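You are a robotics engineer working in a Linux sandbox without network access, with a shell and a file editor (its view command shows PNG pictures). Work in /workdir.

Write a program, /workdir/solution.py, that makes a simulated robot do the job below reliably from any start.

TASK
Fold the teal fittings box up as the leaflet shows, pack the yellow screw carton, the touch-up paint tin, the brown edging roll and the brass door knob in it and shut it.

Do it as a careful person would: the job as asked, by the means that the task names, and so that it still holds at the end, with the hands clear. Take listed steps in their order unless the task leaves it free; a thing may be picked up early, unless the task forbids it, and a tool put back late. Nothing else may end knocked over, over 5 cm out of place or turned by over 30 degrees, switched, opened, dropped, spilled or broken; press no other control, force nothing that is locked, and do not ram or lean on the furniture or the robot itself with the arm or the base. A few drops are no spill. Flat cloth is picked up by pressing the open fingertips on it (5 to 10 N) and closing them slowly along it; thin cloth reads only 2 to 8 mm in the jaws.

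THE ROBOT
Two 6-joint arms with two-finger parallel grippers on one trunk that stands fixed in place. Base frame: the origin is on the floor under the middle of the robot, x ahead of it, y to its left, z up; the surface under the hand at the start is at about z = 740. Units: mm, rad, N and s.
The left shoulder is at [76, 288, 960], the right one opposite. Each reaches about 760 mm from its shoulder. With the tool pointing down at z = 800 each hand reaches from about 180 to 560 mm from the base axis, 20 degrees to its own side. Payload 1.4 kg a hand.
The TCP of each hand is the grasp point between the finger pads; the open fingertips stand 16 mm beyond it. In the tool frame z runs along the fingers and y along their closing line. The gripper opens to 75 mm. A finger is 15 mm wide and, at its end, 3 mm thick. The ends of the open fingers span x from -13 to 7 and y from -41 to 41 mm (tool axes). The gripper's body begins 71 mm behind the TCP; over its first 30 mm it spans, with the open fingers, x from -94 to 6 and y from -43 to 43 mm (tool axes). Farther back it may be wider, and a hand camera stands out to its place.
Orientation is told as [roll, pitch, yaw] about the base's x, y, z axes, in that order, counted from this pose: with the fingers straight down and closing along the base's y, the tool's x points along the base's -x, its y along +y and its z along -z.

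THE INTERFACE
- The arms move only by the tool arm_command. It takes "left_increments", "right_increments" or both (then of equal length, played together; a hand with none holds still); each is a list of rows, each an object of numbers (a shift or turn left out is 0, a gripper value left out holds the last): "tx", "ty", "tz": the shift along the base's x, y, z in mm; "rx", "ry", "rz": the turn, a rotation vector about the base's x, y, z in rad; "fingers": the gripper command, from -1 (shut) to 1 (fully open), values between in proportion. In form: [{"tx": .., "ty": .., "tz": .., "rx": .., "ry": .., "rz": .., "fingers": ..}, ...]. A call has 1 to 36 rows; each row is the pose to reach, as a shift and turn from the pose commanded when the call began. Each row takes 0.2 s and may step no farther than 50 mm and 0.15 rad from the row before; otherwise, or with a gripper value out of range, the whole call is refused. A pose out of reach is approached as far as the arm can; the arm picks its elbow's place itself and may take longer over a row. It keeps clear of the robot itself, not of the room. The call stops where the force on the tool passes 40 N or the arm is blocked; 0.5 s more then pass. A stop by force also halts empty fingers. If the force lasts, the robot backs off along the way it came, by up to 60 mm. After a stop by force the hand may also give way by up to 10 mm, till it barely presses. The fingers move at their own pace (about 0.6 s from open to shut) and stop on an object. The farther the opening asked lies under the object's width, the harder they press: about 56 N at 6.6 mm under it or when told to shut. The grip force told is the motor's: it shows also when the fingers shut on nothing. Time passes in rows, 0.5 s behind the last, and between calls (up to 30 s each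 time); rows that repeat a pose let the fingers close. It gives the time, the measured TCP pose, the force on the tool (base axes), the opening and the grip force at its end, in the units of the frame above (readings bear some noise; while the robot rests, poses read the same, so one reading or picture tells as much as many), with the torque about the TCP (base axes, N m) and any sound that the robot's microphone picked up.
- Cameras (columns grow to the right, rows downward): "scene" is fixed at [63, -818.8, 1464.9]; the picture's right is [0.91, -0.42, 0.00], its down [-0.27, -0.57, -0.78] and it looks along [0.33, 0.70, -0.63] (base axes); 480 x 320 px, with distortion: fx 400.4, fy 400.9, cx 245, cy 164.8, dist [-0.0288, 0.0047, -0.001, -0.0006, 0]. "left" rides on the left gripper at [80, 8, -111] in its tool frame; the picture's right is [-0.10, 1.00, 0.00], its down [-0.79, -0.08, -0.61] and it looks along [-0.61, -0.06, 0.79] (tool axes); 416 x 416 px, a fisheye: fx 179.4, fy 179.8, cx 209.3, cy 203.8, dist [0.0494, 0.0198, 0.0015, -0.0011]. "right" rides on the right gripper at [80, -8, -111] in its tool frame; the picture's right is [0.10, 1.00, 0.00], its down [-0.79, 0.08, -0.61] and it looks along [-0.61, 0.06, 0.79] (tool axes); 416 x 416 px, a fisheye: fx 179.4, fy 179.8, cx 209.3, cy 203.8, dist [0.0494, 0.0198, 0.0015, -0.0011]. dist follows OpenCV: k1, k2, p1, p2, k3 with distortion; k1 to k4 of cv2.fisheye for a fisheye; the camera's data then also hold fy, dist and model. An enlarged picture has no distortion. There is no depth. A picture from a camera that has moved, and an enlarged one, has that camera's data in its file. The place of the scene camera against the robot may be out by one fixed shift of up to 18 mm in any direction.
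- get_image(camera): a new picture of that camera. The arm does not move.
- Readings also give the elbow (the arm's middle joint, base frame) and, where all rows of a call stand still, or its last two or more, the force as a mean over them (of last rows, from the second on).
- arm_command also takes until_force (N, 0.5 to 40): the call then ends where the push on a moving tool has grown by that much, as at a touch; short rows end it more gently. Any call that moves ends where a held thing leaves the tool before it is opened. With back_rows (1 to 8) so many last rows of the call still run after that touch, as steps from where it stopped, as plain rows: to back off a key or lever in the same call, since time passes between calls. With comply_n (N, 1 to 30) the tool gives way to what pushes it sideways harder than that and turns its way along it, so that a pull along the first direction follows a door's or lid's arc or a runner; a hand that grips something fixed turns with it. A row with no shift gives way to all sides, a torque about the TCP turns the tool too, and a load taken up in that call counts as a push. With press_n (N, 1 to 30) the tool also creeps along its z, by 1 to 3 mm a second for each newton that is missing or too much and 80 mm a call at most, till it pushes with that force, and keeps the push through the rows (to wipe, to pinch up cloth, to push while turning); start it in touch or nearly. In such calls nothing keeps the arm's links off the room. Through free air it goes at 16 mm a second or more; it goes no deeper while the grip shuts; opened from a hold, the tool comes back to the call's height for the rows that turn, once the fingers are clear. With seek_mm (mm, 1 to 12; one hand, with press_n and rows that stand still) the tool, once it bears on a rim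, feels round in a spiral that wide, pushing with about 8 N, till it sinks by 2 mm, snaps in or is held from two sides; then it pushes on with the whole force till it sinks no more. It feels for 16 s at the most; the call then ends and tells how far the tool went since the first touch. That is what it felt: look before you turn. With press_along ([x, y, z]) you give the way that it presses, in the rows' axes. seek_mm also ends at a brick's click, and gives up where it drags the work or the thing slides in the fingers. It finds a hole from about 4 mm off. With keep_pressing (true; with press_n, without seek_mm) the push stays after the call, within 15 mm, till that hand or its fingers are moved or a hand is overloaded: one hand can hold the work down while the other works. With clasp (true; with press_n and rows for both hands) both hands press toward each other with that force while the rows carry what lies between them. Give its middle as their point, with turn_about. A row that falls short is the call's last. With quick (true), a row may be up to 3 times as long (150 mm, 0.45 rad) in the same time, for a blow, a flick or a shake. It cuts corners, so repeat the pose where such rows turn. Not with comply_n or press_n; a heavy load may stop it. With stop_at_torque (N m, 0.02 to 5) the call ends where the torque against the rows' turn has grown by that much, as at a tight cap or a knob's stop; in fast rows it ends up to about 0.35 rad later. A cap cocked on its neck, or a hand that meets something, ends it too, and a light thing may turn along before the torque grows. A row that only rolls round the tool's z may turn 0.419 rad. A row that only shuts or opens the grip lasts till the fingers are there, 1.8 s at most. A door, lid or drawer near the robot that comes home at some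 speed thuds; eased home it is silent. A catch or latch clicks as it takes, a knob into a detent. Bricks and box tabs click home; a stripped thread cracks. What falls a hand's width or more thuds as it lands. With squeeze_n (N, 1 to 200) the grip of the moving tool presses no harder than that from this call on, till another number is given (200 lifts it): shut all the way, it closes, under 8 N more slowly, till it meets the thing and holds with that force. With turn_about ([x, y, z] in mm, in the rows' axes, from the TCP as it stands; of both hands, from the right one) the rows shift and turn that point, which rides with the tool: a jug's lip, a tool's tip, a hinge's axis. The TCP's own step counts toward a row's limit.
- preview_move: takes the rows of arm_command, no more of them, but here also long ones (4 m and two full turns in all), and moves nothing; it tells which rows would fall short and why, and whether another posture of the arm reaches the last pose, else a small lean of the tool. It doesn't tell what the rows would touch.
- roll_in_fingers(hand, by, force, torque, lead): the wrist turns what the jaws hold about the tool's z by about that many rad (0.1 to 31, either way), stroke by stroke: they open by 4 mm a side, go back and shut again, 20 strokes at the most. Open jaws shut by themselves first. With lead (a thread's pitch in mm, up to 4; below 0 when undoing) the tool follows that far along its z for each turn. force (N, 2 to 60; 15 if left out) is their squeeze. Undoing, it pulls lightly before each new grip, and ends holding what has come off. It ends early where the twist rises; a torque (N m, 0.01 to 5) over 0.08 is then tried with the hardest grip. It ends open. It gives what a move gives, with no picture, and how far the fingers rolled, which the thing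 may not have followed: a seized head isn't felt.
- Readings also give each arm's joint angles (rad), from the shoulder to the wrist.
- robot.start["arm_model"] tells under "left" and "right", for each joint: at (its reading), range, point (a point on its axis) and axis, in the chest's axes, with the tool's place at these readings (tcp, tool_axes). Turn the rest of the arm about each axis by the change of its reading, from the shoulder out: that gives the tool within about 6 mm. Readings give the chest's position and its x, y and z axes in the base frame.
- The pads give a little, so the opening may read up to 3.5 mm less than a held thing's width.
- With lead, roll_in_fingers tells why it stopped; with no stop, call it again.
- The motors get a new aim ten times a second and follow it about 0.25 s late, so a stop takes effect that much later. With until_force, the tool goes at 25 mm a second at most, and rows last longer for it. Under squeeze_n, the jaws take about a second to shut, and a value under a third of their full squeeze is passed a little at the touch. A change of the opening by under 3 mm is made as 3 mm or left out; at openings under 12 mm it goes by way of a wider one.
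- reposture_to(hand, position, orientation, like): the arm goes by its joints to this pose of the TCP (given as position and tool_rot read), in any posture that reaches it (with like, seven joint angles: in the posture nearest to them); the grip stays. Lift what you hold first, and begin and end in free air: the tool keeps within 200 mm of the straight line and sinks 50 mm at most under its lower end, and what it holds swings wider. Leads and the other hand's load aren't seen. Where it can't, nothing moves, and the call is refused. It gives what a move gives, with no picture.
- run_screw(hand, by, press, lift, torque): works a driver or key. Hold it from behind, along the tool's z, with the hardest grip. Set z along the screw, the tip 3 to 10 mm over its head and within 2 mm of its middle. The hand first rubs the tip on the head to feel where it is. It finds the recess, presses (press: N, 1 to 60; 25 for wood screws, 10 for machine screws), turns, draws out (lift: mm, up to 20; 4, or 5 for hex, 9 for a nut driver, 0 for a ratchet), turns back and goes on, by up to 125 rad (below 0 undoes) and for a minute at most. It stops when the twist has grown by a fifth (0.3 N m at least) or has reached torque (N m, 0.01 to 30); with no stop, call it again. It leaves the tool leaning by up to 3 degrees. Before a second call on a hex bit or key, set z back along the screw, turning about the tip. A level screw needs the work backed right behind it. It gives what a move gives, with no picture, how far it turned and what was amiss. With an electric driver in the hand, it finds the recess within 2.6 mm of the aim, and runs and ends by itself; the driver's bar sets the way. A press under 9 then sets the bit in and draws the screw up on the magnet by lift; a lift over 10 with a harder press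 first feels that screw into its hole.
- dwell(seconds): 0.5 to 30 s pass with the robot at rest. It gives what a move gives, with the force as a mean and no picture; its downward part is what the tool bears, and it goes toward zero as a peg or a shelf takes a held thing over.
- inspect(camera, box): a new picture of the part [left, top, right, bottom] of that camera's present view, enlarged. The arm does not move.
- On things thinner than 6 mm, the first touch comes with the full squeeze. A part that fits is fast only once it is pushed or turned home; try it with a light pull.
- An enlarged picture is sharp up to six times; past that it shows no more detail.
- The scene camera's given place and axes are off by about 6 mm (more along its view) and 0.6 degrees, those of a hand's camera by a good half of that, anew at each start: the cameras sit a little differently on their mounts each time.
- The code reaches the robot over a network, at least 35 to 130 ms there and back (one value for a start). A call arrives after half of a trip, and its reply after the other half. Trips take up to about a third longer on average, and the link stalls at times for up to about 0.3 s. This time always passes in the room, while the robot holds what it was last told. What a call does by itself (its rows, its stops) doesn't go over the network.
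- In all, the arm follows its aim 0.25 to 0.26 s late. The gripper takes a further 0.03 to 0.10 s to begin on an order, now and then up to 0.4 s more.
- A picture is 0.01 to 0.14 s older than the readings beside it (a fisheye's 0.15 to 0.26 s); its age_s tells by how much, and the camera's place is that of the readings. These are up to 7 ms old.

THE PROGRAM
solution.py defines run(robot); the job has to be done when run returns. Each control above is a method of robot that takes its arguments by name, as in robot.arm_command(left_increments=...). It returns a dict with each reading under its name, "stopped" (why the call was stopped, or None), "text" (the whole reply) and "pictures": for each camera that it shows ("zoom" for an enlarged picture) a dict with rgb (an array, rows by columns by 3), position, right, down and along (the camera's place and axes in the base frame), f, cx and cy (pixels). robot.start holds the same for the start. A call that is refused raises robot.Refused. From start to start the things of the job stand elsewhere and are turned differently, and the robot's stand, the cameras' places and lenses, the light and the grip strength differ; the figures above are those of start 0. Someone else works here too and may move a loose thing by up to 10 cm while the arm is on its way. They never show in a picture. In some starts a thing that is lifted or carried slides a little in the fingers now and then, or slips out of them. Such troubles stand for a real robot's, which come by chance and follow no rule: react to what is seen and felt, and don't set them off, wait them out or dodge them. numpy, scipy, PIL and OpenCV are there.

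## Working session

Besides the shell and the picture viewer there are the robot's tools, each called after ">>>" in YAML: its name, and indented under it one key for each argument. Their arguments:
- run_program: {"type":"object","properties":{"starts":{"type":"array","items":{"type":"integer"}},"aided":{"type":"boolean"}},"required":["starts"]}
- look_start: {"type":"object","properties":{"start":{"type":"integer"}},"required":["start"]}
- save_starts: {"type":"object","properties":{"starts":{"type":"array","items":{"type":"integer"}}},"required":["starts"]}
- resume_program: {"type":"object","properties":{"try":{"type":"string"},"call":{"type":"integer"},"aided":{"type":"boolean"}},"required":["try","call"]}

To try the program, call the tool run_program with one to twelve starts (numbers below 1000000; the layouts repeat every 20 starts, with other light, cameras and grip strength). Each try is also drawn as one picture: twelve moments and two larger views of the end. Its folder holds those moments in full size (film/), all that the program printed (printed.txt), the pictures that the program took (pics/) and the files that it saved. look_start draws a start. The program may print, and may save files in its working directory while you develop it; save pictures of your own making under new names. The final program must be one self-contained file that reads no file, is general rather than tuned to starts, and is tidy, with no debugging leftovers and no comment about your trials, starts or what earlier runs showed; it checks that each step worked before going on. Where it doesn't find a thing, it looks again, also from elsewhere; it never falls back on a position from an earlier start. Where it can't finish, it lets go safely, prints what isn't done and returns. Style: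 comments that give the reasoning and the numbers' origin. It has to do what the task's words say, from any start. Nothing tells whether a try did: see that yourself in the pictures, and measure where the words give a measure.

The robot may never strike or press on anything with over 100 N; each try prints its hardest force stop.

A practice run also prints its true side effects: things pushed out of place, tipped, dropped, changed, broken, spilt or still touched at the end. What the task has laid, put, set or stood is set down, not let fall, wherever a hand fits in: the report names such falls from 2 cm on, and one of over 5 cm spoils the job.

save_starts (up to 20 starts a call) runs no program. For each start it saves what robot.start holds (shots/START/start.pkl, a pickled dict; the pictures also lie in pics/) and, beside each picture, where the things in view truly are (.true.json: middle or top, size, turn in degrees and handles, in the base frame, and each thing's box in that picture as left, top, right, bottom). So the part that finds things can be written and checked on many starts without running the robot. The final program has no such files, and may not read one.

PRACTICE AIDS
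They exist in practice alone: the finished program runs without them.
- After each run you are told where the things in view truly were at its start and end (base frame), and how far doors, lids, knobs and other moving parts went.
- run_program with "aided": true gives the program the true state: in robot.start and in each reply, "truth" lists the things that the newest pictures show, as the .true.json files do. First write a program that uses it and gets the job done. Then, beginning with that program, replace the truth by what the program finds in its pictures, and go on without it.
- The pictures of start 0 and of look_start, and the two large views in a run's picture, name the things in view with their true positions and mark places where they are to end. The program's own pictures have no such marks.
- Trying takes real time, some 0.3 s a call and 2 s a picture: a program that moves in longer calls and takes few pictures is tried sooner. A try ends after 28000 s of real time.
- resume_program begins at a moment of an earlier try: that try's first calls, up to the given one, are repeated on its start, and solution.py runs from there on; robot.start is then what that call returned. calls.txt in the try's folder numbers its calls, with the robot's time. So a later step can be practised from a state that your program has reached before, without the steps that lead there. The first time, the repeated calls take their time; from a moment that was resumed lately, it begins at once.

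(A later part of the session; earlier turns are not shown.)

```bash
cd /workdir; wc -l src/*.py solution.py; diff -r src /tmp/src_080; ls runs | tail -20
```

```text
   116 src/p1_base.py
   223 src/p2_arm.py
   139 src/p3_box.py
   325 src/p4_eyes.py
   212 src/p5_room.py
   234 src/p6_worker.py
   313 src/p7_moves.py
   701 src/p8_job.py
  2260 solution.py
  4523 total
diff -r src/p4_eyes.py /tmp/src_080/p4_eyes.py
134,137c134
<         # Grey beside the card may be the robot in front of it, but a look past the table can end on anything.
<         past_table = (self.eye[2] - 600 * unit(self.eye - points)[:, 2] > TABLE) & self.in_sight(points)
<         background = warmth[:, 12:] > np.where(past_table, TEAL_BELOW / 3, WOOD_ABOVE)[:, None]
<         outline_score = (teal[:, 4:-8] - teal[:, 8:-4]) * (card_before & background)
---
>         outline_score = (teal[:, 4:-8] - teal[:, 8:-4]) * (card_before & (warmth[:, 12:] > WOOD_ABOVE))
079_start166
079_start168
079_start171
079_start173
079_start175
079_start176
079_start177
079_start178
080_start200
080_start201
080_start202
080_start203
080_start204
080_start205
080_start206
080_start207
080_start208
080_start209
080_start210
080_start211
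```

```bash
cd /workdir; cat src/p6_worker.py
```

```text
# ---------------------------------------------------------------- choosing a way

# One way to make a move: the hand, its key poses in the frame of the box or a thing, its opening, its
# clearance from the card, a handicap in mm of clearance, and what the move needs to know to go this way.
Option = namedtuple('Option', 'side poses gap free cost choice')
BOTH = (LEFT, RIGHT)
ON_TABLE = table_pose(0, 0, 0)


def options(sides, poses, gap, card, cost, choice):
    """The same poses for each of these hands; the fingers may touch the card, the rest of the hand not."""
    poses = np.array(poses)
    free = gap_between(apply(poses, hand_centres(gap)[FINGER_BALLS:]), HAND[FINGER_BALLS:, 3], card, 0).min()
    return [Option(side, poses, gap, min(AMPLE, 2 * free + 8), cost, choice) for side in sides]


def card_points(angles, without=()):
    """The card in the box's own frame."""
    return Shape((0, 0, 0), angles).points(without) - [0, 0, TABLE]


def mirrored(side, x, y, z, heading, tilt, roll):
    """A pose given for the left hand, for either hand."""
    return shift(x, y * side, z) @ pointing(heading * side, tilt, roll * side)


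def backed(pose, distance):
    return pose @ shift(0, 0, -distance)


def raised(pose, height):
    return shift(0, 0, height) @ pose


# ---------------------------------------------------------------- getting about and looking

# Out of the other arm's way, with the camera turned to the box.
REST = (310, 430, 860, 15, 0, -42)
# First the table from high up, then the blank from low down, in poses as varied as those of the work.
HIGH_VIEWS = [(340, 230, 930, -20, 0, 0), (440, 150, 900, -70, 0, 0), (490, 260, 900, 0, 30, 0),
              (420, 260, 900, 85, 0, 0), (400, 420, 900, 10, 0, 0)]
LOW_VIEWS = [(420, 110, 820, 0, 20, -40), (490, 60, 830, -25, 35, 0), (430, 60, 820, 0, 25, 35),
             (380, 40, 820, -30, 0, 0), (420, 80, 820, 55, -15, 0), (340, 120, 820, -110, 0, 0)]
WIDE_REACHES = (50, 30, 18, 10, 5, 3)       # for the pictures of an arm whose errors aren't known yet


class Worker:
    """Moves about and looks, whatever the job."""

    def __init__(self, robot):
        self.motion = Motion(robot)
        self.arms = self.motion.arms
        self.eyes = Eyes(self.arms)
        self.room = Room(self.arms)
        self.gains = {camera: white_balance(picture) for camera, picture in robot.start['pictures'].items()}
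        self.scene = View(robot.start['pictures']['scene'], self.gains['scene'])
        self.loose = NONE_LOOSE             # the creases that were worked on since the last look

    @property
    def box(self):
        return self.eyes.box

    def other(self, arm):
        return self.arms[-arm.side]

    def way(self, pose, gap=None, push=NO_PUSH):
        """A way-point given in the box's frame."""
        return Way(self.box.pose @ pose, gap, self.box.pose[:3, :3] @ push)

    def ways(self, poses):
        return [self.way(pose) for pose in poses]

    def move(self, arm, ways, **pace):
        self.motion.move({arm: ways}, **pace)

    def rate(self, option, places, things=()):
        """The option's tightest margin, less its handicap, with its frame at each of these places."""
        poses = table_pose(*np.transpose(places))[:, None] @ option.poses
        return np.minimum(self.room.clearance(option.side, poses, option.gap, things).min(1), option.free) - option.cost

    def choose(self, choices, place=None, beside=None, things=None):
        """The best option here, and its rating; beside is the pose that the other hand has meanwhile."""
        place = self.box.place if place is None else place
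        ratings = []
        for option in choices:
            rating = self.rate(option, [place], self.room.things if things is None else things)[0]
            if beside is not None:
                apart = gap_between(*balls(option.side, table_pose(*place) @ option.poses, option.gap)[:2],
                                    *balls(-option.side, beside, 10)[:2])
                rating = min(rating, apart.min() - ARMS_APART - option.cost)
            ratings.append(rating)
        return choices[np.argmax(ratings)], max(ratings)

    def card(self):
        """Points on the card, wherever its loose creases may be."""
        fixed, _, shapes = self.eyes.guesses(self.loose, 12)
        return np.vstack([self.box.points()[::2]] + [shape.points(fixed)[::5] for shape in shapes])

    def route(self, arm, goal):
        """Up, across by the joints and down again, as low as the box, the room and the other arm allow."""
        start, other = arm.aim(), self.other(arm)
        others = balls(other.side, other.aim(), other.width)[:2]
        card, home = self.card(), np.array([330, 330 * arm.side])
        best = -np.inf, None
        for back, height in itertools.product((0, 50, 120), (815, 850, 890, 940, 1000)):
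            ends = [make_pose(pose[:3, :3], [*(pose[:2, 3] + back * unit(home - pose[:2, 3])), max(pose[2, 3], height)])
                    for pose in (start, goal)]
            first, last = solve(arm.side, np.array(ends))
            across = chain(arm.side, np.linspace(first, last, int(abs(last - first).max() / 0.15) + 2))[0]
            poses = np.array([blend(start, ends[0], 0.6), *across, blend(goal, ends[1], 0.6)])
            centres, radii, _ = balls(arm.side, poses, max(arm.gap, 40))
            # Near its two ends a path may be as close to the card as they are.
            leeway = np.maximum(0, 45 - np.minimum(*[norm(poses[:, :3, 3] - end[:3, 3]) for end in (start, goal)]))
            score = min(AMPLE, self.room.clearance(arm.side, poses, arm.gap, self.room.things).min(),
                        gap_between(centres, radii, *others).min() - 15,
                        (gap_between(centres, radii, card, 0) + leeway).min()) - height / 60 - back / 30
            if score > best[0]:
                best = score, across
        across = best[1]
        rows = np.cumsum([0] + [rows_between(*pair, 41, 7.3) for pair in zip(across, across[1:])])
        stations = np.interp(sweep(0, rows[-1], 1), rows, np.arange(len(rows)))
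        return [blend(across[int(at)], across[int(np.ceil(at))], at % 1) for at in stations] + [goal]

    def travel(self, arm, goal, gap=None):
        arm.bias = np.zeros(6)
        up, *onward = self.route(arm, goal)
        self.move(arm, [Way(up)] + [Way(pose, gap) for pose in onward], step=43, turn=7.7, hold=1,
                  squeeze=None if gap is None else 200)
        if not arm.in_step:
            self.motion.get_in_step(arm)

    def from_other(self, arm):
        """How far the arm is from the other one by their readings, and the direction that leads away."""
        (mine, radii, _), (others, _, _) = (balls(one.side, chain(one.side, one.joints)[0], one.width)
                                            for one in (arm, self.other(arm)))
        gaps = norm(mine[:, None] - others) - radii[:, None] - radii
        i, j = np.unravel_index(gaps.argmin(), gaps.shape)
        return gaps.min(), unit(mine[i] - others[j])

    def rest(self, arm):
        pose = mirrored(arm.side, *REST)
        if norm(arm.aim()[:3, 3] - pose[:3, 3]) > 20:
            self.travel(arm, pose, 75)

    def picture(self, arm):
        return View(self.motion.call('get_image', camera=arm.name)['pictures'][arm.name], self.gains[arm.name], arm)

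    def scene_picture(self):
        """The scene camera's view of the box, enlarged."""
        self.scene.correct(self.eyes.state)
        pixels = self.scene.project(self.box.points())
        low, high = np.clip([pixels.min(0) - 25, pixels.max(0) + 25], 0, self.scene.rgb.shape[1::-1]).astype(int)
        reply = self.motion.call('inspect', camera='scene', box=[*low.tolist(), *high.tolist()])
        return View(reply['pictures']['zoom'], self.gains['scene'])

    def tour(self, arm, poses):
        """Pictures from those of these poses that are clear of the room."""
        for numbers in poses:
            pose = mirrored(arm.side, *numbers)
            if self.room.clearance(arm.side, pose, 75) > 0:
                self.travel(arm, pose, 75)
                yield self.picture(arm)
        self.rest(arm)

    def survey(self):
        """Find the blank, learn the errors of the arms and cameras from it, and map the table."""
        for arm in self.arms.values():
            self.motion.get_in_step(arm)
        self.rest(self.arms[RIGHT])
        high = [view for arm in self.arms.values() for view in self.tour(arm, HIGH_VIEWS)]
        self.eyes.aim(high)
        self.eyes.expect_place(self.eyes.search(high, np.arange(-180, 180, 6)), 35)
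        for view in high:
            self.eyes.admit([view])
            self.eyes.fit([view], WIDE_REACHES)
        self.eyes.admit(high)
        self.room.chart(high, self.box)
        for arm in self.arms.values():
            views = [view for view in high if view.side == arm.side]
            for view in self.tour(arm, LOW_VIEWS):
                views.append(view)
                self.eyes.admit([view])
                self.eyes.fit([view])
            self.eyes.fit_mount(views)
        scene = [self.scene_picture()]
        self.eyes.admit(scene + high)
        self.eyes.fit(scene, WIDE_REACHES)
        self.look()
        self.room.charted = True
        return high

    def look(self, slack=8):
        """See where the box and its loose creases are, from where the hands stand."""
        views = [self.picture(arm) for arm in self.arms.values()] + [self.scene_picture()]
        if not self.eyes.track(views, slack, self.loose):
            raise Trouble('the box does not look as expected')
        self.loose = NONE_LOOSE

    def glance(self, arm):
        """A picture from where the hand is corrects the moves that follow; in doubt the other cameras are asked too."""
        views = [self.picture(arm)]
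        if not (self.eyes.track(views, 3)
                or self.eyes.track(views + [self.picture(self.other(arm)), self.scene_picture()], 3)):
            raise Trouble('the box has moved')

    def hover(self, arm, pose, gap):
        self.travel(arm, self.box.pose @ pose, gap)
        self.glance(arm)

    def view_pose(self, arm, target):
        """A clear pose with the camera 25 cm from a point, looking at it aslant."""
        heading = np.degrees(np.arctan2(target[1] - FOOT * arm.side, target[0] - 60))
        card, choices = self.card() - [0, 0, TABLE], []
        for turn, tilt, distance in itertools.product((0, -30, 30), (25, 40, 10), (130, 180, 230)):
            pose = shift(*target - [0, 0, TABLE]) @ pointing(heading + turn, tilt) @ shift(-80, 0, -distance)
            choices += options([arm.side], [pose, backed(pose, -70)], 75, card, len(choices) / 4, pose)
        return ON_TABLE @ self.choose(choices, (0, 0, 0), self.other(arm).aim())[0].choice

    def find_box(self):
        """Look from both sides, and search the whole table if the box is not about where it was."""
        views = [self.scene_picture()]
        for arm in self.arms.values():
            views.append(self.picture(arm))
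            self.travel(arm, self.view_pose(arm, apply(self.box.pose, [50, 0, 20])), 75)
            views.append(self.picture(arm))
            self.rest(arm)
        for _ in range(4):
            if self.eyes.track(views, 10, self.loose):
                self.loose = NONE_LOOSE
                return
            self.eyes.expect_place(self.eyes.search(views, np.arange(-60, 61, 5), self.loose), 10)
        raise Trouble('the box is not to be found')
```

```bash
cd /workdir; cat src/p7_moves.py
```

```text
# ---------------------------------------------------------------- the moves, in the box's frame

# A crease keeps about 0.64 (fold - 12) degrees of a fold that is held for 10 s, so square takes a fold of 146.
OVERFOLD, HOLD_SECONDS, SQUARE = 146, 10, 86
WING_SECONDS = 25                           # a wing under 83 degrees would land on the side; the longer hold adds 3
DONE_FROM = 79                              # the next panels push a crease the rest of the way
KNOCKED_BELOW = 82.5                        # the back wall jams under an ear that is more open, and a wing on its side
RAISED_FROM = 13                            # of the back wall and the lid together: a finger gets under the lid's edge
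FLIPS = (1, -1)


def across_crease(flip, tilt):
    """Fingers down and closing across a crease; flip says which way along it they face."""
    return pointing(90 - 90 * flip, tilt)


def face_grip(part, angles, angle, radius, flip, tilt, along=0):
    """The fingers on both faces of a panel folded by an angle, coming from its free edge, leaning by tilt."""
    return (crease_frame(part, angles) @ rot(0, angle) @ shift(along, radius, 0) @ rot(0, -90)
            @ across_crease(flip, tilt))


# A flat panel can't be gripped.  One finger presses on its neighbour, the other stands on the table
# beyond its edge; squeezing and rolling about the first lifts that edge.
LYING_BELOW = 3.5


def prise_pose(part, flip, tilt, roll, gap):
    inner_finger = shift(0, PANELS[part].length - 68, CARD / 2 + 4 * sind(tilt))
    return PANELS[part].hinge @ inner_finger @ rot(0, roll) @ shift(0, gap / 2, 0) @ across_crease(flip, tilt)


def prise_options(part, angles):
    card, choices = card_points(angles), []
    for flip, tilt in itertools.product(FLIPS, (0, 4, 8, 15, 22)):
        poses = [prise_pose(part, flip, tilt, roll, 75) for roll in (0, 26)]
        # Leaning more than 8 degrees, the finger is apt to slip off an edge that lies on the table.
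        cost = abs(tilt - 5) / (2 if angles[part] < LYING_BELOW else 4)
        choices += options(BOTH, poses + [raised(poses[0], 50)], 75, card, cost, (flip, tilt))
    return choices


# Lower than 50 degrees the hand would lie on the table, so a low panel is taken at that slope, by a
# finger slid under its edge as deep as the table allows, and is then folded only far enough for a deep grip.
LOWEST_GRIP, PRISE_BELOW, SHALLOW_BELOW, GRIP_GAP = 50, 13, 35, 26


def resting(angles):
    """Till the back wall is raised, the table keeps it and the lid flatter than the pictures can tell."""
    return angles if sum(map(angles.get, BACK)) >= RAISED_FROM else {**angles, **dict.fromkeys(BACK, 0)}


def fold_plan(part, angles, flip, tilt, along):
    """The grip's radius, the poses of the way in, and the angles to grip at, fold to and let go at."""
    angle = angles[part]
    length, slope = PANELS[part].length, max(angle, LOWEST_GRIP)
    # A finger that scrapes the table jams, so part of the room under the edge is left free.
    depth = min(22, (0.7 * length * sind(angle) - 2) / sind(slope) - 5 * sind(tilt))
    shallow = angle < SHALLOW_BELOW
    edge = shift(along, length * cosd(angle), length * sind(angle))
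    entry = (edge @ rot(0, slope) @ shift(0, -depth, shallow * (GRIP_GAP / 2 - 3)) @ rot(0, -90)
             @ across_crease(flip, tilt))
    if shallow:
        offsets = [(0, 14, 30), (0, 14, 0), (0, 0, 0)]
    else:
        offsets = np.outer([depth + 25, depth + 8, 0], [0, cosd(slope), sind(slope)])
    way_in = crease_frame(part, resting(angles)) @ shift(*np.transpose(offsets)) @ entry
    return length - depth, way_in, (slope, 95, 55) if shallow else (slope, OVERFOLD, 88)


def fold_options(part, angles):
    card, choices = card_points(angles, moved_by([part])), []
    for flip, tilt, along in itertools.product(FLIPS, (0, 15, 25, 32, 38, 44), (0, -16, 16)):
        radius, way_in, (start, top, end) = fold_plan(part, angles, flip, tilt, along)
        *folding, last = face_grip(part, resting(angles), [*sweep(start, top, 25), end], radius, flip, tilt, along)
        poses = [way_in[0], *folding, backed(last, 60)]
        # A shallow grip holds less card the more it leans.
        cost = tilt / 6 + max(tilt - 38, 0) if angles[part] < SHALLOW_BELOW else tilt / 25
        choices += options(BOTH, poses, GRIP_GAP, card, cost + abs(along) / 8, (flip, tilt, along))
    return choices


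def panel_options(part, angles):
    return (prise_options if angles[part] < PRISE_BELOW else fold_options)(part, angles)


def handle(part, angles, flip, tilt):
    """A raised side is the box's handle.  It stays as the grip leaves it, and has to lean out for the wing to pass."""
    angle = 87 if angles[part] > 70 else max(angles[part], LOWEST_GRIP)
    off_the_lid = -40 * PANELS[part].hinge[0, 0] * (angles['back wall'] > 60)
    return face_grip(part, FLAT, angle, 25.5, flip, tilt, off_the_lid)


def handle_options(parts, angles, sides=BOTH):
    choices = []
    for part, flip, tilt in itertools.product(parts, FLIPS, (-15, 0, 15, 30)):
        grip = handle(part, angles, flip, tilt)
        choices += options(sides, [grip, backed(grip, 45)], 40, card_points(angles, moved_by([part])),
                           abs(tilt - 10) / 8, (part, grip))
    return choices


def ear_grip(part, angles, angle, flip, tilt):
    """An ear is gripped from above, 38 mm out, so that the hand turns about an upright axis."""
    return face_grip(part, angles, angle, 38, flip, tilt)


def ear_options(part, angles, side):
    card, choices = card_points(angles, [part]), []
    upward = np.sign(crease_frame(part, angles)[2, 0])
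    # Where the wrist can't turn all the way, the grip starts ahead by a lead and pulls the ear into line.
    for flip, lean, lead in itertools.product(FLIPS, (-20, -10, 0, 10, 20), (0, 15, 30)):
        tilt, start = lean - 90 * flip * upward, max(angles[part], lead)
        poses = ear_grip(part, angles, np.linspace(start, OVERFOLD, 6), flip, tilt)
        choices += options([side], [backed(poses[0], 45), *poses, backed(poses[3], 60)], 30, card,
                           (abs(lean) + lead) / 10, (flip, tilt, start))
    return choices


# The front wall, its top and the inner wall curl up together.  The tray is tipped to lift their free edge for a grip.
TIPPED = shift(76.5, 0, 1) @ rot(1, 9) @ shift(-76.5, 0, 0)
# Their angles when gripped, when held in the fold and when let go.
CURL_START, CURL_TOP, CURL_END = np.array([(17, 11, 23), (60, 11, 25), (31, 2, 10)])
CURL_GAP = 40


def front_angles(numbers):
    return dict(zip(FRONT, np.transpose(numbers)))


def curl_grip(numbers, flip, tilt):
    angles = front_angles(numbers)
    return face_grip('inner wall', angles, angles['inner wall'], 26, flip, tilt, along=-20)


def curl_entry(angles, flip, tilt):
    """From afar, with the fingers on either side of the lifted edge, and with the lower finger touching it."""
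    edge = apply(TIPPED @ panel_frame('inner wall', angles), [-178.7, -20, CARD / 2])
    pose = make_pose(curl_grip(CURL_START, flip, tilt)[:3, :3], edge)
    slope = CURL_START.sum()
    inward, upward = np.array([cosd(slope), 0, -sind(slope)]), np.array([sind(slope), 0, cosd(slope)])
    return [shift(*depth * inward + rise * upward) @ pose
            for depth, rise in ((-25, 4), (22, 4), (22, CURL_GAP / 2 - 2))]


def curl_options(angles):
    card, choices = card_points(angles, FRONT), []
    for flip, tilt in itertools.product(FLIPS, (0, 10, 20, 30)):
        poses = [*curl_entry(angles, flip, tilt), *curl_grip([CURL_START, CURL_TOP], flip, tilt),
                 backed(curl_grip(CURL_END, flip, tilt), 30)]
        choices += options([RIGHT], poses, CURL_GAP, card, tilt / 5, (flip, tilt))
    return choices


# How the three creases share a growing turn when the inner wall is pushed from outside.
ROLL = np.array([(60, 12, 21), (86, 19, 30), (90, 26, 43), (90, 30, 55)])
ROLLING_V, ROLLING_TILT = -66, 20
OVERLAP = 14                                # a finger does not slide on card, so it keeps its first leverage
PINCH_HEIGHT = 24
BASE_PRESS = shift(35, 25, CARD) @ pointing(-30, 8, -24)
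WALL_PRESS = shift(-70.5, 68, 54) @ pointing(-10, -2, -14)     # the tips' long side lies across the wall


def rolling_way(numbers):
    """One finger pushes the inner wall up and over, by its edge and then its face; the other comes to lie outside."""
    wall, total = panel_frame('inner wall', front_angles(numbers)), sum(numbers)
    edge, to_crease, inward = apply(wall, [-178.7, ROLLING_V, CARD / 2]), wall[:3, 0], wall[:3, 2]
    hand = pointing(90, ROLLING_TILT, -np.interp(total, [60, 170], [20, 0]))
    along_fingers, toward_lid = hand[:3, 2], -hand[:3, 1]
    finger = edge + (OVERLAP * along_fingers - 4 * toward_lid if total < 80 else OVERLAP * to_crease - 3.5 * inward)
    gap = min(np.interp(total, [150, 175], [0, 50]), max(finger[0] + 76.5 + 13, 0))
    return shift(*finger - toward_lid * gap / 2) @ hand, gap, inward * np.interp(total, [16, 130, 170], [0.8, 2.5, 5])


def rolling_ways(angles):
    if angles['wall top'] + angles['inner wall'] > 85:
        return [hooking_way(angle) for angle in sweep(angles['front wall'], 90, 8)]
    start = np.minimum([angles[part] for part in FRONT], ROLL[-2])
    stations = np.vstack([start, np.maximum(ROLL, start)])
    return [rolling_way(numbers) for a, b in zip(stations, stations[1:])
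            for numbers in np.linspace(a, b, int((b - a).sum() / 8) + 1, endpoint=False)] + [rolling_way(ROLL[-1])]


def hooking_way(angle):
    """Once the inner wall is bent right over, the outer finger swings the front wall up by its top corner."""
    hand = pointing(90, ROLLING_TILT, -np.interp(angle, [65, 90], [30, 8]))
    corner = apply(panel_frame('front wall', {'front wall': angle}), [-124.6, ROLLING_V, 0])
    inward = np.array([sind(angle), 0, cosd(angle)])
    return shift(*corner + 10 * hand[:3, 2] - 20 * hand[:3, 1]) @ hand, 40, 3.5 * inward


def straddle(height, gap):
    """The fingers on either side of both walls; the outer one stays off the front wall till they close."""
    outer = np.interp(gap, [24, 37, 47], [-1.5, -8, -12])
    return shift(-76.5 + outer + gap / 2, ROLLING_V, height) @ pointing(90, ROLLING_TILT)


def straddling_gap(height):
    """Any wider, the inner wall would swing back up; any narrower, the fingers would stick on the walls."""
    return np.interp(height, [24, 44], [37, 47])


# The angles of the back wall and the lid when held in the fold and when let go.
BACK_TOP, BACK_END = np.array([(75, 0), (35, 0)])


def back_start(angles):
    return np.array([angles[part] for part in BACK])


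def back_grip(angles, numbers, flip, tilt):
    """The left wing is the handle.  It is held a little beyond its own angle, so that the pull does not open it."""
    return face_grip('left wing', {**angles, **dict(zip(BACK, np.transpose(numbers)))}, angles['left wing'] + 10,
                     20, flip, tilt)


def back_options(angles):
    card, choices = card_points(angles, moved_by(BACK)), []
    for flip, tilt in itertools.product(FLIPS, (-30, -20, -10, 0, 10, 20, 30)):
        poses = back_grip(angles, np.linspace(back_start(angles), BACK_TOP, 4), flip, tilt)
        choices += options([LEFT], [backed(poses[0], 45), *poses], 30, card, abs(tilt) / 10, (flip, tilt))
    return choices


GRIP_HEIGHT = 9                             # of the fingertips over a thing's underside
PACKING_TILT = 20
Grip = namedtuple('Grip', 'pose width')


def pick_options(thing, card, packing):
    """In the thing's own frame.  For packing there is one lean, and the carton is taken across its width."""
    walls = card[card[:, 2] > GRIP_HEIGHT]
    if len(thing.near.half) == 1:
        ways = [(heading, thing.width) for heading in range(0, 360, 20)]
    else:
        ways = [(heading, 2 * thing.near.half[heading % 180 == 0]) for heading in range(0, 360, 180 if packing else 90)]
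    choices = []
    for (heading, width), tilt in itertools.product(ways, [PACKING_TILT] if packing else (20, 10, 30, 0, 38, -12, -24)):
        pose = shift(0, 0, GRIP_HEIGHT) @ pointing(heading, tilt)
        gap = min(width + 24, 75)
        cramped = 8 - norm(apply(pose, hand_centres(gap)[:FINGER_BALLS])[:, None] - walls).min(initial=8)
        choices += options(BOTH, [pose, raised(pose, 65)], gap, card,
                           abs(tilt - 15) / 5 + (width - thing.width) / 2 + 5 * cramped, Grip(pose, width))
    return choices


def slot_options(thing, angles, side):
    """The left pair is gripped along the box and the right pair across it: there the fingers have room."""
    card, choices = card_points(angles), []
    for heading in (-90, 90) if thing.slot[1] > 0 else (0, 180):
        grip = shift(*thing.slot, CARD + 0.5 + GRIP_HEIGHT) @ pointing(heading, PACKING_TILT)
        choices += options([side], [grip, raised(grip, 62)], thing.width + 9, card, 0, grip)
    return choices


PUSH_V, FLAP_V = 40, -50
BENT_FROM = 28                              # a lid with more set than this gives way sooner than the back wall
TUCKED_FROM = 168                           # the turn of the lid at which the flap's edge is below the wall's top
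SHUT_FROM = 177.8                           # a flush lid is seen at 178 to 179, as its edge sinks out of sight


def lid_push(total, start):
    """Shut fingers push the lid up by its far edge and down by its face; the back wall takes most of the turn first.

    A lid that has been bent before is pushed next to its crease, till the wall stands."""
    turned = total - sum(map(start.get, BACK))
    wall = min(88 + 2 * np.clip((total - 140) / 15, 0, 1), start['back wall'] + 0.85 * turned)
    lid = panel_frame('lid', {'back wall': wall, 'lid': total - wall})
    if start['lid'] > BENT_FROM:
        hand = pointing(-90, 15, -np.clip(130 - total, 8, 45))
        wall_stands = min(total - turned + (88 - start['back wall']) / 0.85, 144)
        place = np.interp(total, [wall_stands, 150], [145, 215])
    else:
        hand = pointing(-90, np.interp(total, [15, 95], [38, 15]), -np.interp(total, [15, 95, 170], [35, 5, 8]))
        if total <= 90:
            return shift(*apply(lid, [269, PUSH_V, 0]) + 20 * hand[:3, 2] + 4.5 * hand[:3, 1]) @ hand
        place = np.interp(total, [90, 150], [248, 215])
    return shift(*apply(lid, [place, PUSH_V, 0]) + 3 * sind(total) * hand[:3, 1]) @ hand


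LID_PRESS = lid_push(180, FLAT)


def flap_push(u, z):
    return shift(u, FLAP_V, z) @ pointing(90, 0, -35)


# Bending the lid takes more force than the table's friction holds.
BACKSTOP = shift(0, 40, 0) @ flap_push(-81, 35)


def one_option(side, poses, gap=0):
    return [Option(side, np.array(poses), gap, AMPLE, 0, None)]


# Where the box (x, y, yaw) leaves the arms most room on a clear table, for each part of the work.
SIDES_PLACE, FRONT_PLACE, LID_PLACE, CLOSING_PLACE = (380, 0, 0), (430, 30, 38), (290, -120, 45), (385, -10, 45)
EARS_PLACE = {LEFT: (415, 0, 13), RIGHT: (415, 0, -13)}
PLACE_STEPS = np.array(list(itertools.product(np.arange(-30, 91, 15), np.arange(-90, 121, 30),
                                              np.arange(-30, 31, 7.5))))


def locking_needs():
    rolling = [rolling_way(numbers)[0] for numbers in (CURL_END, *ROLL[1::2])] + [straddle(PINCH_HEIGHT, 10)]
    return [one_option(RIGHT, rolling, 30), one_option(LEFT, [BASE_PRESS, WALL_PRESS, raised(WALL_PRESS, 40)])]


def shutting_needs(angles):
    start = angles['back wall'] + angles['lid']
    return [one_option(LEFT, [lid_push(total, angles) for total in np.linspace(start, 180, 6)]),
            one_option(RIGHT, [BACKSTOP, flap_push(-95, 76), flap_push(-60, 62)])]
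```

```bash
cd /workdir; sed -n 1,360p src/p8_job.py
```

```text
# ---------------------------------------------------------------- the job

COMFORT = 4                                 # mm of margin with which a move is made without more ado
SKEWED_CARD = 6.5                           # the most that the fingers read with one card between them
DOUBLE_WALL = 9                             # what they read with two walls and an ear between them
THING_SQUEEZE, PINCH_SQUEEZE = 25, 18
EMPTY_BELOW = 10                            # the fingers' reading with no thing between them
LOOSE_FRONT = Loose(FRONT, [(wall, top, inner) for wall in range(0, 91, 10) for top, inner in
                            ((0, 0), (8, 12), (12, 28), (18, 45), (25, 65), (55, 33), (50, 65), (72, 100))])
INSIDE = (62, 85)                           # how far from the box's middle (u, v) a thing's middle can lie in it


def pressing(newtons):
    return 0, 0, -newtons


class Job(Worker):
    def __init__(self, robot):
        super().__init__(robot)
        self.holds = {}                     # side: the part of the box that this hand holds
        self.carried = None                 # the arm, the thing's name and the grip on it
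        self.in_vain = []                   # the hands and choices tried since a panel last rose
        self.packed = []
        self.fallen = set()                 # the things that slipped out and have not been set down since
        self.locked = self.wing_caught = False

    # ------------------------------------------------------------ trying, and trying again

    def until(self, what, done, step, tries):
        """Repeat a step, which goes by what was last seen, until it has worked."""
        upset = False
        for _ in range(tries):
            try:
                if upset:
                    self.recover()
                    upset = False
                if done():
                    return
                step()
            except Trouble as trouble:
                print(f'{what}: {trouble}')
                self.room.barred += trouble.barred
                upset = True
        if upset or not done():
            raise GiveUp(what)

    def release_all(self):
        """Stop pushing, put back what is carried, open the fingers and draw the hands out."""
        if self.carried:
            arm, name, grip = self.carried
            self.motion.call('dwell', seconds=1)        # if it has slipped out, the fingers need that long to meet
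            if arm.width > EMPTY_BELOW:
                pose = table_pose(*self.room.things[name]) @ grip
                self.travel(arm, raised(pose, 65))
                self.put(pose, 75)
            else:
                del self.room.things[name]
                self.fallen.add(name)
            self.carried = None
        self.holds.clear()
        # Of two arms that all but touch, the robot lets only the upper one rise, and only away from the other.
        arms = sorted(self.arms.values(), key=lambda arm: -self.from_other(arm)[1][2])
        for arm in arms:
            apart, outward = self.from_other(arm)
            aside = shift(*np.maximum(outward, [-1, -1, 0]) * np.clip(ARMS_APART - apart, 0, 11))
            tip, gap = aside @ arm.tip(), min(arm.width + 20, 75)
            if tip[2, 3] < TABLE + 100 or arm.width < 70:
                far = max(35, TABLE + WALL_TOP + 15 - tip[2, 3])
                away = max(backed(tip, far), raised(tip, far),
                           key=lambda pose: min(self.room.clearance(arm.side, pose, gap), 0))
                self.move(arm, [Way(tip), Way(raised(tip, 3), gap), Way(raised(tip, 3)), Way(aside @ away)],
                          step=12, squeeze=200)
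        for arm in arms:
            self.rest(arm)

    def recover(self):
        self.release_all()
        if self.total(FRONT) > 20 and not self.locked:      # till it is locked, it may spring back at any time
            self.loose = LOOSE_FRONT
        self.find_box()

    def best(self, choices, beside=None):
        """The arm and the choice of the best option; a hand that isn't needed makes way."""
        option, rating = self.choose(choices, beside=beside)
        if rating < -15:
            raise Trouble('there is no room for the hand')
        if beside is None:
            self.rest(self.arms[-option.side])
        return self.arms[option.side], option.choice

    # ------------------------------------------------------------ holding and moving the box

    def grip_card(self, arm, pose):
        self.move(arm, self.way(pose, 0), step=5, hold=4)
        if not EMPTY_JAWS < arm.width < SKEWED_CARD:
            raise Trouble(f'the {arm.name} fingers read {arm.width:.1f} mm, not a card')

    def let_go(self, arm):
        self.holds.pop(arm.side, None)
        pose = arm.aim()
        self.move(arm, [Way(pose, 24), Way(pose), Way(backed(pose, 30)), Way(backed(pose, 60), 75)], step=16)

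    def travel(self, arm, goal, gap=None):
        if arm.side in self.holds:
            self.let_go(arm)
        super().travel(arm, goal, gap)

    def take_hold(self, choices):
        arm, (part, grip) = self.best(choices)
        self.hover(arm, backed(grip, 38), 40)
        self.move(arm, self.way(grip), step=13)
        self.grip_card(arm, grip)
        self.holds[arm.side] = part

    def side_grips(self, side):
        return handle_options([SIDE_NEXT_TO[side]], self.box.angles, [side])

    def grips_beside(self, choices):
        """The other hand's grips on the side next to it, each no freer than it leaves the best of these options."""
        return [grip._replace(free=min(grip.free, self.choose(choices, beside=self.box.pose @ grip.poses[0])[1]))
                for grip in self.side_grips(-choices[0].side)]

    def hold_for(self, choices):
        """For a move of one hand, have the other keep the box still."""
        holder, grips = self.arms[-choices[0].side], self.grips_beside(choices)
        if (self.holds.get(holder.side) != SIDE_NEXT_TO[holder.side]
                or self.choose(choices, beside=holder.aim())[1] < min(COMFORT, self.choose(grips)[1] - 2)):
            self.take_hold(grips)
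        return holder

    def comfort(self, needs, places):
        """At each place, how well the worst served need is served by its best option."""
        worst = np.full(len(places), float(AMPLE))
        for need in needs:
            best = np.full(len(places), -200.0)
            for option in sorted(need, key=lambda option: option.cost - option.free):
                # Only where it might do better than the options before it, and it would matter.
                open_ = best < np.minimum(worst, option.free - option.cost) - 1
                if open_.any():
                    best[open_] = np.maximum(best[open_], self.rate(option, np.array(places)[open_], self.room.things))
            worst = np.minimum(worst, best)
        return worst

    def bring(self, nominal, needs, ahead=(), holder=None):
        """Unless the needs are met where the box is, carry it to where they are, and if possible those ahead too.

        A holder is the side of the hand that will hold the box for the first need; if it can, it also carries it."""
        if holder:
            needs = needs + [self.side_grips(holder)]
        raised_sides = [part for part in SIDES if self.box.angles[part] > SHALLOW_BELOW]
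        for _ in range(3):
            start = self.box.place
            comfort = self.comfort(needs + [self.grips_beside(needs[0])] if holder else needs, [start])[0]
            if comfort >= COMFORT or not raised_sides:
                return
            places, card = nominal + PLACE_STEPS, card_points(self.box.angles)[::3]
            stations = [start[None], (start + places) / 2, places]
            handles = handle_options(raised_sides, self.box.angles)
            carrying = np.array([reduce(np.minimum, [self.rate(option, at, self.room.things) for at in stations])
                                 for option in handles])
            now, midway, there = (self.room.distance(apply(table_pose(*at.T), card), self.room.things).min(1) - 10
                                  for at in stations)
            walls = apply(table_pose(*places.T), card[card[:, 2] >= min(40, card[:, 2].max())])
            # The base's middle stays 5 cm inside the table's edge; the lid's weight lies farther in.
            # The walls only just pass under the robot's block.
            margins = np.min([self.comfort(needs, places), carrying.max(0) + 5, there, midway - min(now[0] - 12, 0),
                              self.room.inside_edge(places) - 45, (walls[..., 0].min(1) - BLOCK[0] + 10) / 2], 0)
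            later = np.clip(self.comfort(ahead, places), -8, 12) if ahead else 0
            best = np.argmax(2 * np.minimum(margins, 10) + later - norm(PLACE_STEPS * [1, 1, 3]) / 20)
            if margins[best] < comfort + 2:
                return
            wanted = [option.side == holder and option.choice[0] == SIDE_NEXT_TO[holder] for option in handles]
            option = handles[np.argmax(carrying[:, best] + 12 * np.array(wanted))]
            self.take_hold([option])
            path = table_pose(*np.linspace(self.box.place, places[best], 8).T) @ option.choice[1]
            # Without a slight push the arm's errors would lift the box off the table.
            self.move(self.arms[option.side], [Way(pose, None, pressing(2)) for pose in path], step=16, turn=4, hold=1)
            self.eyes.expect_place(places[best], 8)
            self.look()

    # ------------------------------------------------------------ folding

    def working_on(self, part, result):
        """From here on the crease may be anywhere; the next look decides."""
        self.loose = Loose([part], np.arange(-3, 106, 3))
        self.eyes.expect(part, result, 5)

    def prise(self, part, arm, flip, tilt):
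        def pose(roll, gap=75):
            return prise_pose(part, flip, tilt, roll, gap)

        level = -2.3                        # the outer finger stands a card's thickness lower
        # An edge that lies on the table slips off past 17 degrees; once the finger gets under it, it stays.
        rolls, squeeze, result = ((17,), 13, 6) if self.box.angles[part] < LYING_BELOW else ((12, 26), 11, 17)
        self.hover(arm, raised(pose(level), 45), 75)
        self.move(arm, self.way(raised(pose(level), 12)))
        self.motion.settle(arm)
        self.working_on(part, result)
        self.move(arm, [self.way(pose(level)), self.way(pose(level), None, pressing(13))], step=6)
        self.move(arm, self.way(pose(level, 68), 0, pressing(19)), hold=5, squeeze=squeeze)
        # The more the hand rolls, the more its squeeze unloads the inner finger, which must not slide.
        for roll in rolls:
            self.move(arm, self.way(pose(roll, arm.width - 1), None, pressing(23)), turn=3.5)
        eased = raised(arm.tip(), 6)
        self.move(arm, [Way(eased, 75), Way(eased), self.way(raised(pose(0), 60))], squeeze=200)

    def fold(self, part, arm, *choice):
        self.hover(arm, fold_plan(part, self.box.angles, *choice)[1][0], GRIP_GAP)
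        radius, way_in, (start, top, end) = fold_plan(part, self.box.angles, *choice)

        def grip(angle):
            return face_grip(part, resting(self.box.angles), angle, radius, *choice)

        self.move(arm, self.way(way_in[1]))
        self.motion.settle(arm)
        self.working_on(part, 0.64 * (top - 12))
        self.move(arm, self.way(way_in[2]), step=7)
        self.crease(arm, grip, start, top, end, (top == OVERFOLD) * (WING_SECONDS if 'wing' in part else HOLD_SECONDS))

    def crease(self, arm, grip, start, top, end, seconds):
        """Grip, fold, hold, and go back to about where the crease will stay before letting go."""
        self.grip_card(arm, grip(start))
        self.move(arm, self.ways(grip(sweep(start, top, 6))), step=15)
        if seconds:
            self.motion.call('dwell', seconds=seconds)
        self.move(arm, self.ways(grip(sweep(top, end, 6))), step=15)
        self.let_go(arm)

    def work_ahead(self, parts):
        """The needs of the steps that are left for these parts."""
        return [panel_options(part, {**self.box.angles, part: angle}) for part in parts for angle in (0, 17, 46)
                if angle > self.box.angles[part] - 10]

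    def raise_panel(self, part, nominal, group):
        """One more step toward upright, for a side, a wing or the flap.  A way that got nowhere loses favour."""
        def choices():
            return [option._replace(cost=option.cost + 5 * self.in_vain.count((option.side, option.choice)))
                    for option in panel_options(part, self.box.angles)]

        self.bring(nominal, [choices()], self.work_ahead(group))
        before, (arm, choice) = self.box.angles[part], self.best(choices())
        self.in_vain.append((arm.side, choice))
        (self.prise if before < PRISE_BELOW else self.fold)(part, arm, *choice)
        self.look()
        if self.box.angles[part] > before + 3:
            self.in_vain.clear()

    def fold_ear(self, part, side):
        self.bring(EARS_PLACE[side], [ear_options(ear, self.box.angles, side) for ear in EARS[side]
                                      if ear == part or not self.is_folded(ear)], holder=-side)
        holder = self.hold_for(ear_options(part, self.box.angles, side))
        arm, (flip, tilt, start) = self.best(ear_options(part, self.box.angles, side), holder.aim())

        def grip(angle):
            return ear_grip(part, self.box.angles, angle, flip, tilt)

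        def entry():
            return make_pose(grip(start)[:3, :3], grip(self.box.angles[part])[:3, 3])

        self.hover(arm, backed(entry(), 38), 44)
        self.move(arm, self.way(entry()), step=12)
        self.working_on(part, SQUARE)
        self.crease(arm, grip, start, OVERFOLD, 88, HOLD_SECONDS)
        self.look(4)

    def is_folded(self, part):
        return self.box.angles[part] >= DONE_FROM

    def total(self, parts):
        return sum(self.box.angles[part] for part in parts)

    def working_on_front(self, result):
        self.loose = LOOSE_FRONT
        for part, angle in front_angles(result).items():
            self.eyes.expect(part, angle, 5)

    def curl_front(self):
        """Give the front's three creases enough of a set for a finger to get under the inner wall."""
        self.bring(FRONT_PLACE, [curl_options(self.box.angles)] + locking_needs(), holder=LEFT)
        holder = self.hold_for(curl_options(self.box.angles))
        level = holder.aim()
        arm, choice = self.best(curl_options(self.box.angles), level)
        self.hover(arm, curl_entry(self.box.angles, *choice)[0], CURL_GAP)
        _, between, touching = curl_entry(self.box.angles, *choice)
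        self.working_on_front(CURL_END)
        self.move(holder, Way(self.box.pose @ TIPPED @ np.linalg.inv(self.box.pose) @ level), step=8, turn=2.5, hold=1)
        self.move(arm, self.ways([between, touching]), step=10)
        self.motion.move({arm: self.way(curl_grip(CURL_START, *choice), 12), holder: Way(level)}, step=4, turn=2)
        self.crease(arm, lambda numbers: curl_grip(numbers, *choice), CURL_START, CURL_TOP, CURL_END, HOLD_SECONDS)
        self.look()

    def press(self, arm, pose, newtons):
        self.hover(arm, raised(pose, 25), 0)
        self.move(arm, self.way(raised(pose, 8)), step=10)
        self.motion.settle(arm)
        self.move(arm, [self.way(pose), self.way(pose, None, pressing(newtons))], step=8, hold=1)

    def lift_off(self, arm):
        tip = arm.tip()
        self.move(arm, [Way(tip), Way(raised(tip, 70))], step=20)

    def roll_front(self, arm):
        """Roll the inner wall over and pinch it to the front wall."""
        rolling = rolling_ways(self.box.angles)
        first, gap, _ = rolling[0]
        beside = shift(-7 if gap else -18, 0, 3) @ first
        self.hover(arm, backed(beside, 40), gap)
        self.move(arm, self.way(beside), step=15)
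        self.working_on_front((50, 12, 45))
        self.move(arm, [self.way(*way) for way in rolling], step=10)
        # There it has no leverage.  The creases keep some of the turn, so the next go starts from higher up.
        if arm.lag() @ self.box.pose[:3, 0] < -11:
            raise Trouble('the finger has stuck near the crease')
        # The arm is soft, so the opening goes by the height that the fingers have truly got down to.
        for newtons in np.arange(3, 24, 2):
            height = min(arm.tip()[2, 3] - TABLE, 56)
            if height < PINCH_HEIGHT + 4:
                break
            gap = straddling_gap(height - 6)
            self.move(arm, self.way(straddle(height - 6, gap), gap, pressing(newtons)), step=6)
        else:
            raise Trouble('the fingers are stuck on top of the wall')
        self.move(arm, [self.way(straddle(height, gap), gap, (3, 0, -5)) for gap in (30, 24, 19, 15)])
        self.move(arm, self.way(straddle(height, 10), 0), hold=4, squeeze=PINCH_SQUEEZE)
        # If the tabs meet the base too soon, the inner wall has to rise, which it can only while the pads are off it.
        for _ in range(8):
            if arm.width < DOUBLE_WALL + 2:
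                break
            self.move(arm, self.way(straddle(height, arm.width), arm.width + 5), hold=1)
            self.move(arm, self.way(straddle(height + 2, 10), 0), hold=6, squeeze=2 * PINCH_SQUEEZE)
        if not DOUBLE_WALL - 2 < arm.width < DOUBLE_WALL + 9:
            raise Trouble(f'the fingers read {arm.width:.1f} mm, not the double wall')
        self.working_on_front((90, 55, 122))
        for part in SIDES + [ears[0] for ears in EARS.values()]:
            self.eyes.expect(part, 89, 2)

    def lock_front(self):
        """One hand pinches the double wall, and the other pushes its top down till the tabs click into their slots."""
        left, right = self.arms[LEFT], self.arms[RIGHT]
        self.bring(FRONT_PLACE, locking_needs())
        self.rest(right)
        self.press(left, BASE_PRESS, 12)
        self.roll_front(right)
        clicks, pinch = self.motion.clicks, right.aim()
        self.lift_off(left)
        self.press(left, WALL_PRESS, 24)
        thickness = min(right.width, DOUBLE_WALL)
        # The pinch's friction holds the wall up, so it drops as the fingers open.  Should the tabs swing
        # past their slots, the fingers close again, but with so much play that they only guide the wall.
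        self.move(right, Way(pinch, 15), hold=2)
        for play in (0.8, 0.2, 1.3, -0.4):
            if self.motion.clicks > clicks:
                break
            for newtons, gap in ((8, thickness + play), (24, 15)):
                self.move(left, self.way(WALL_PRESS, None, pressing(newtons)), hold=2)
                self.move(right, Way(pinch, gap), hold=2)
        self.move(right, [Way(pinch, 30), Way(pinch), Way(raised(pinch, 70))], squeeze=200)
        self.lift_off(left)
        self.locked = self.motion.clicks > clicks
        if self.locked:
```

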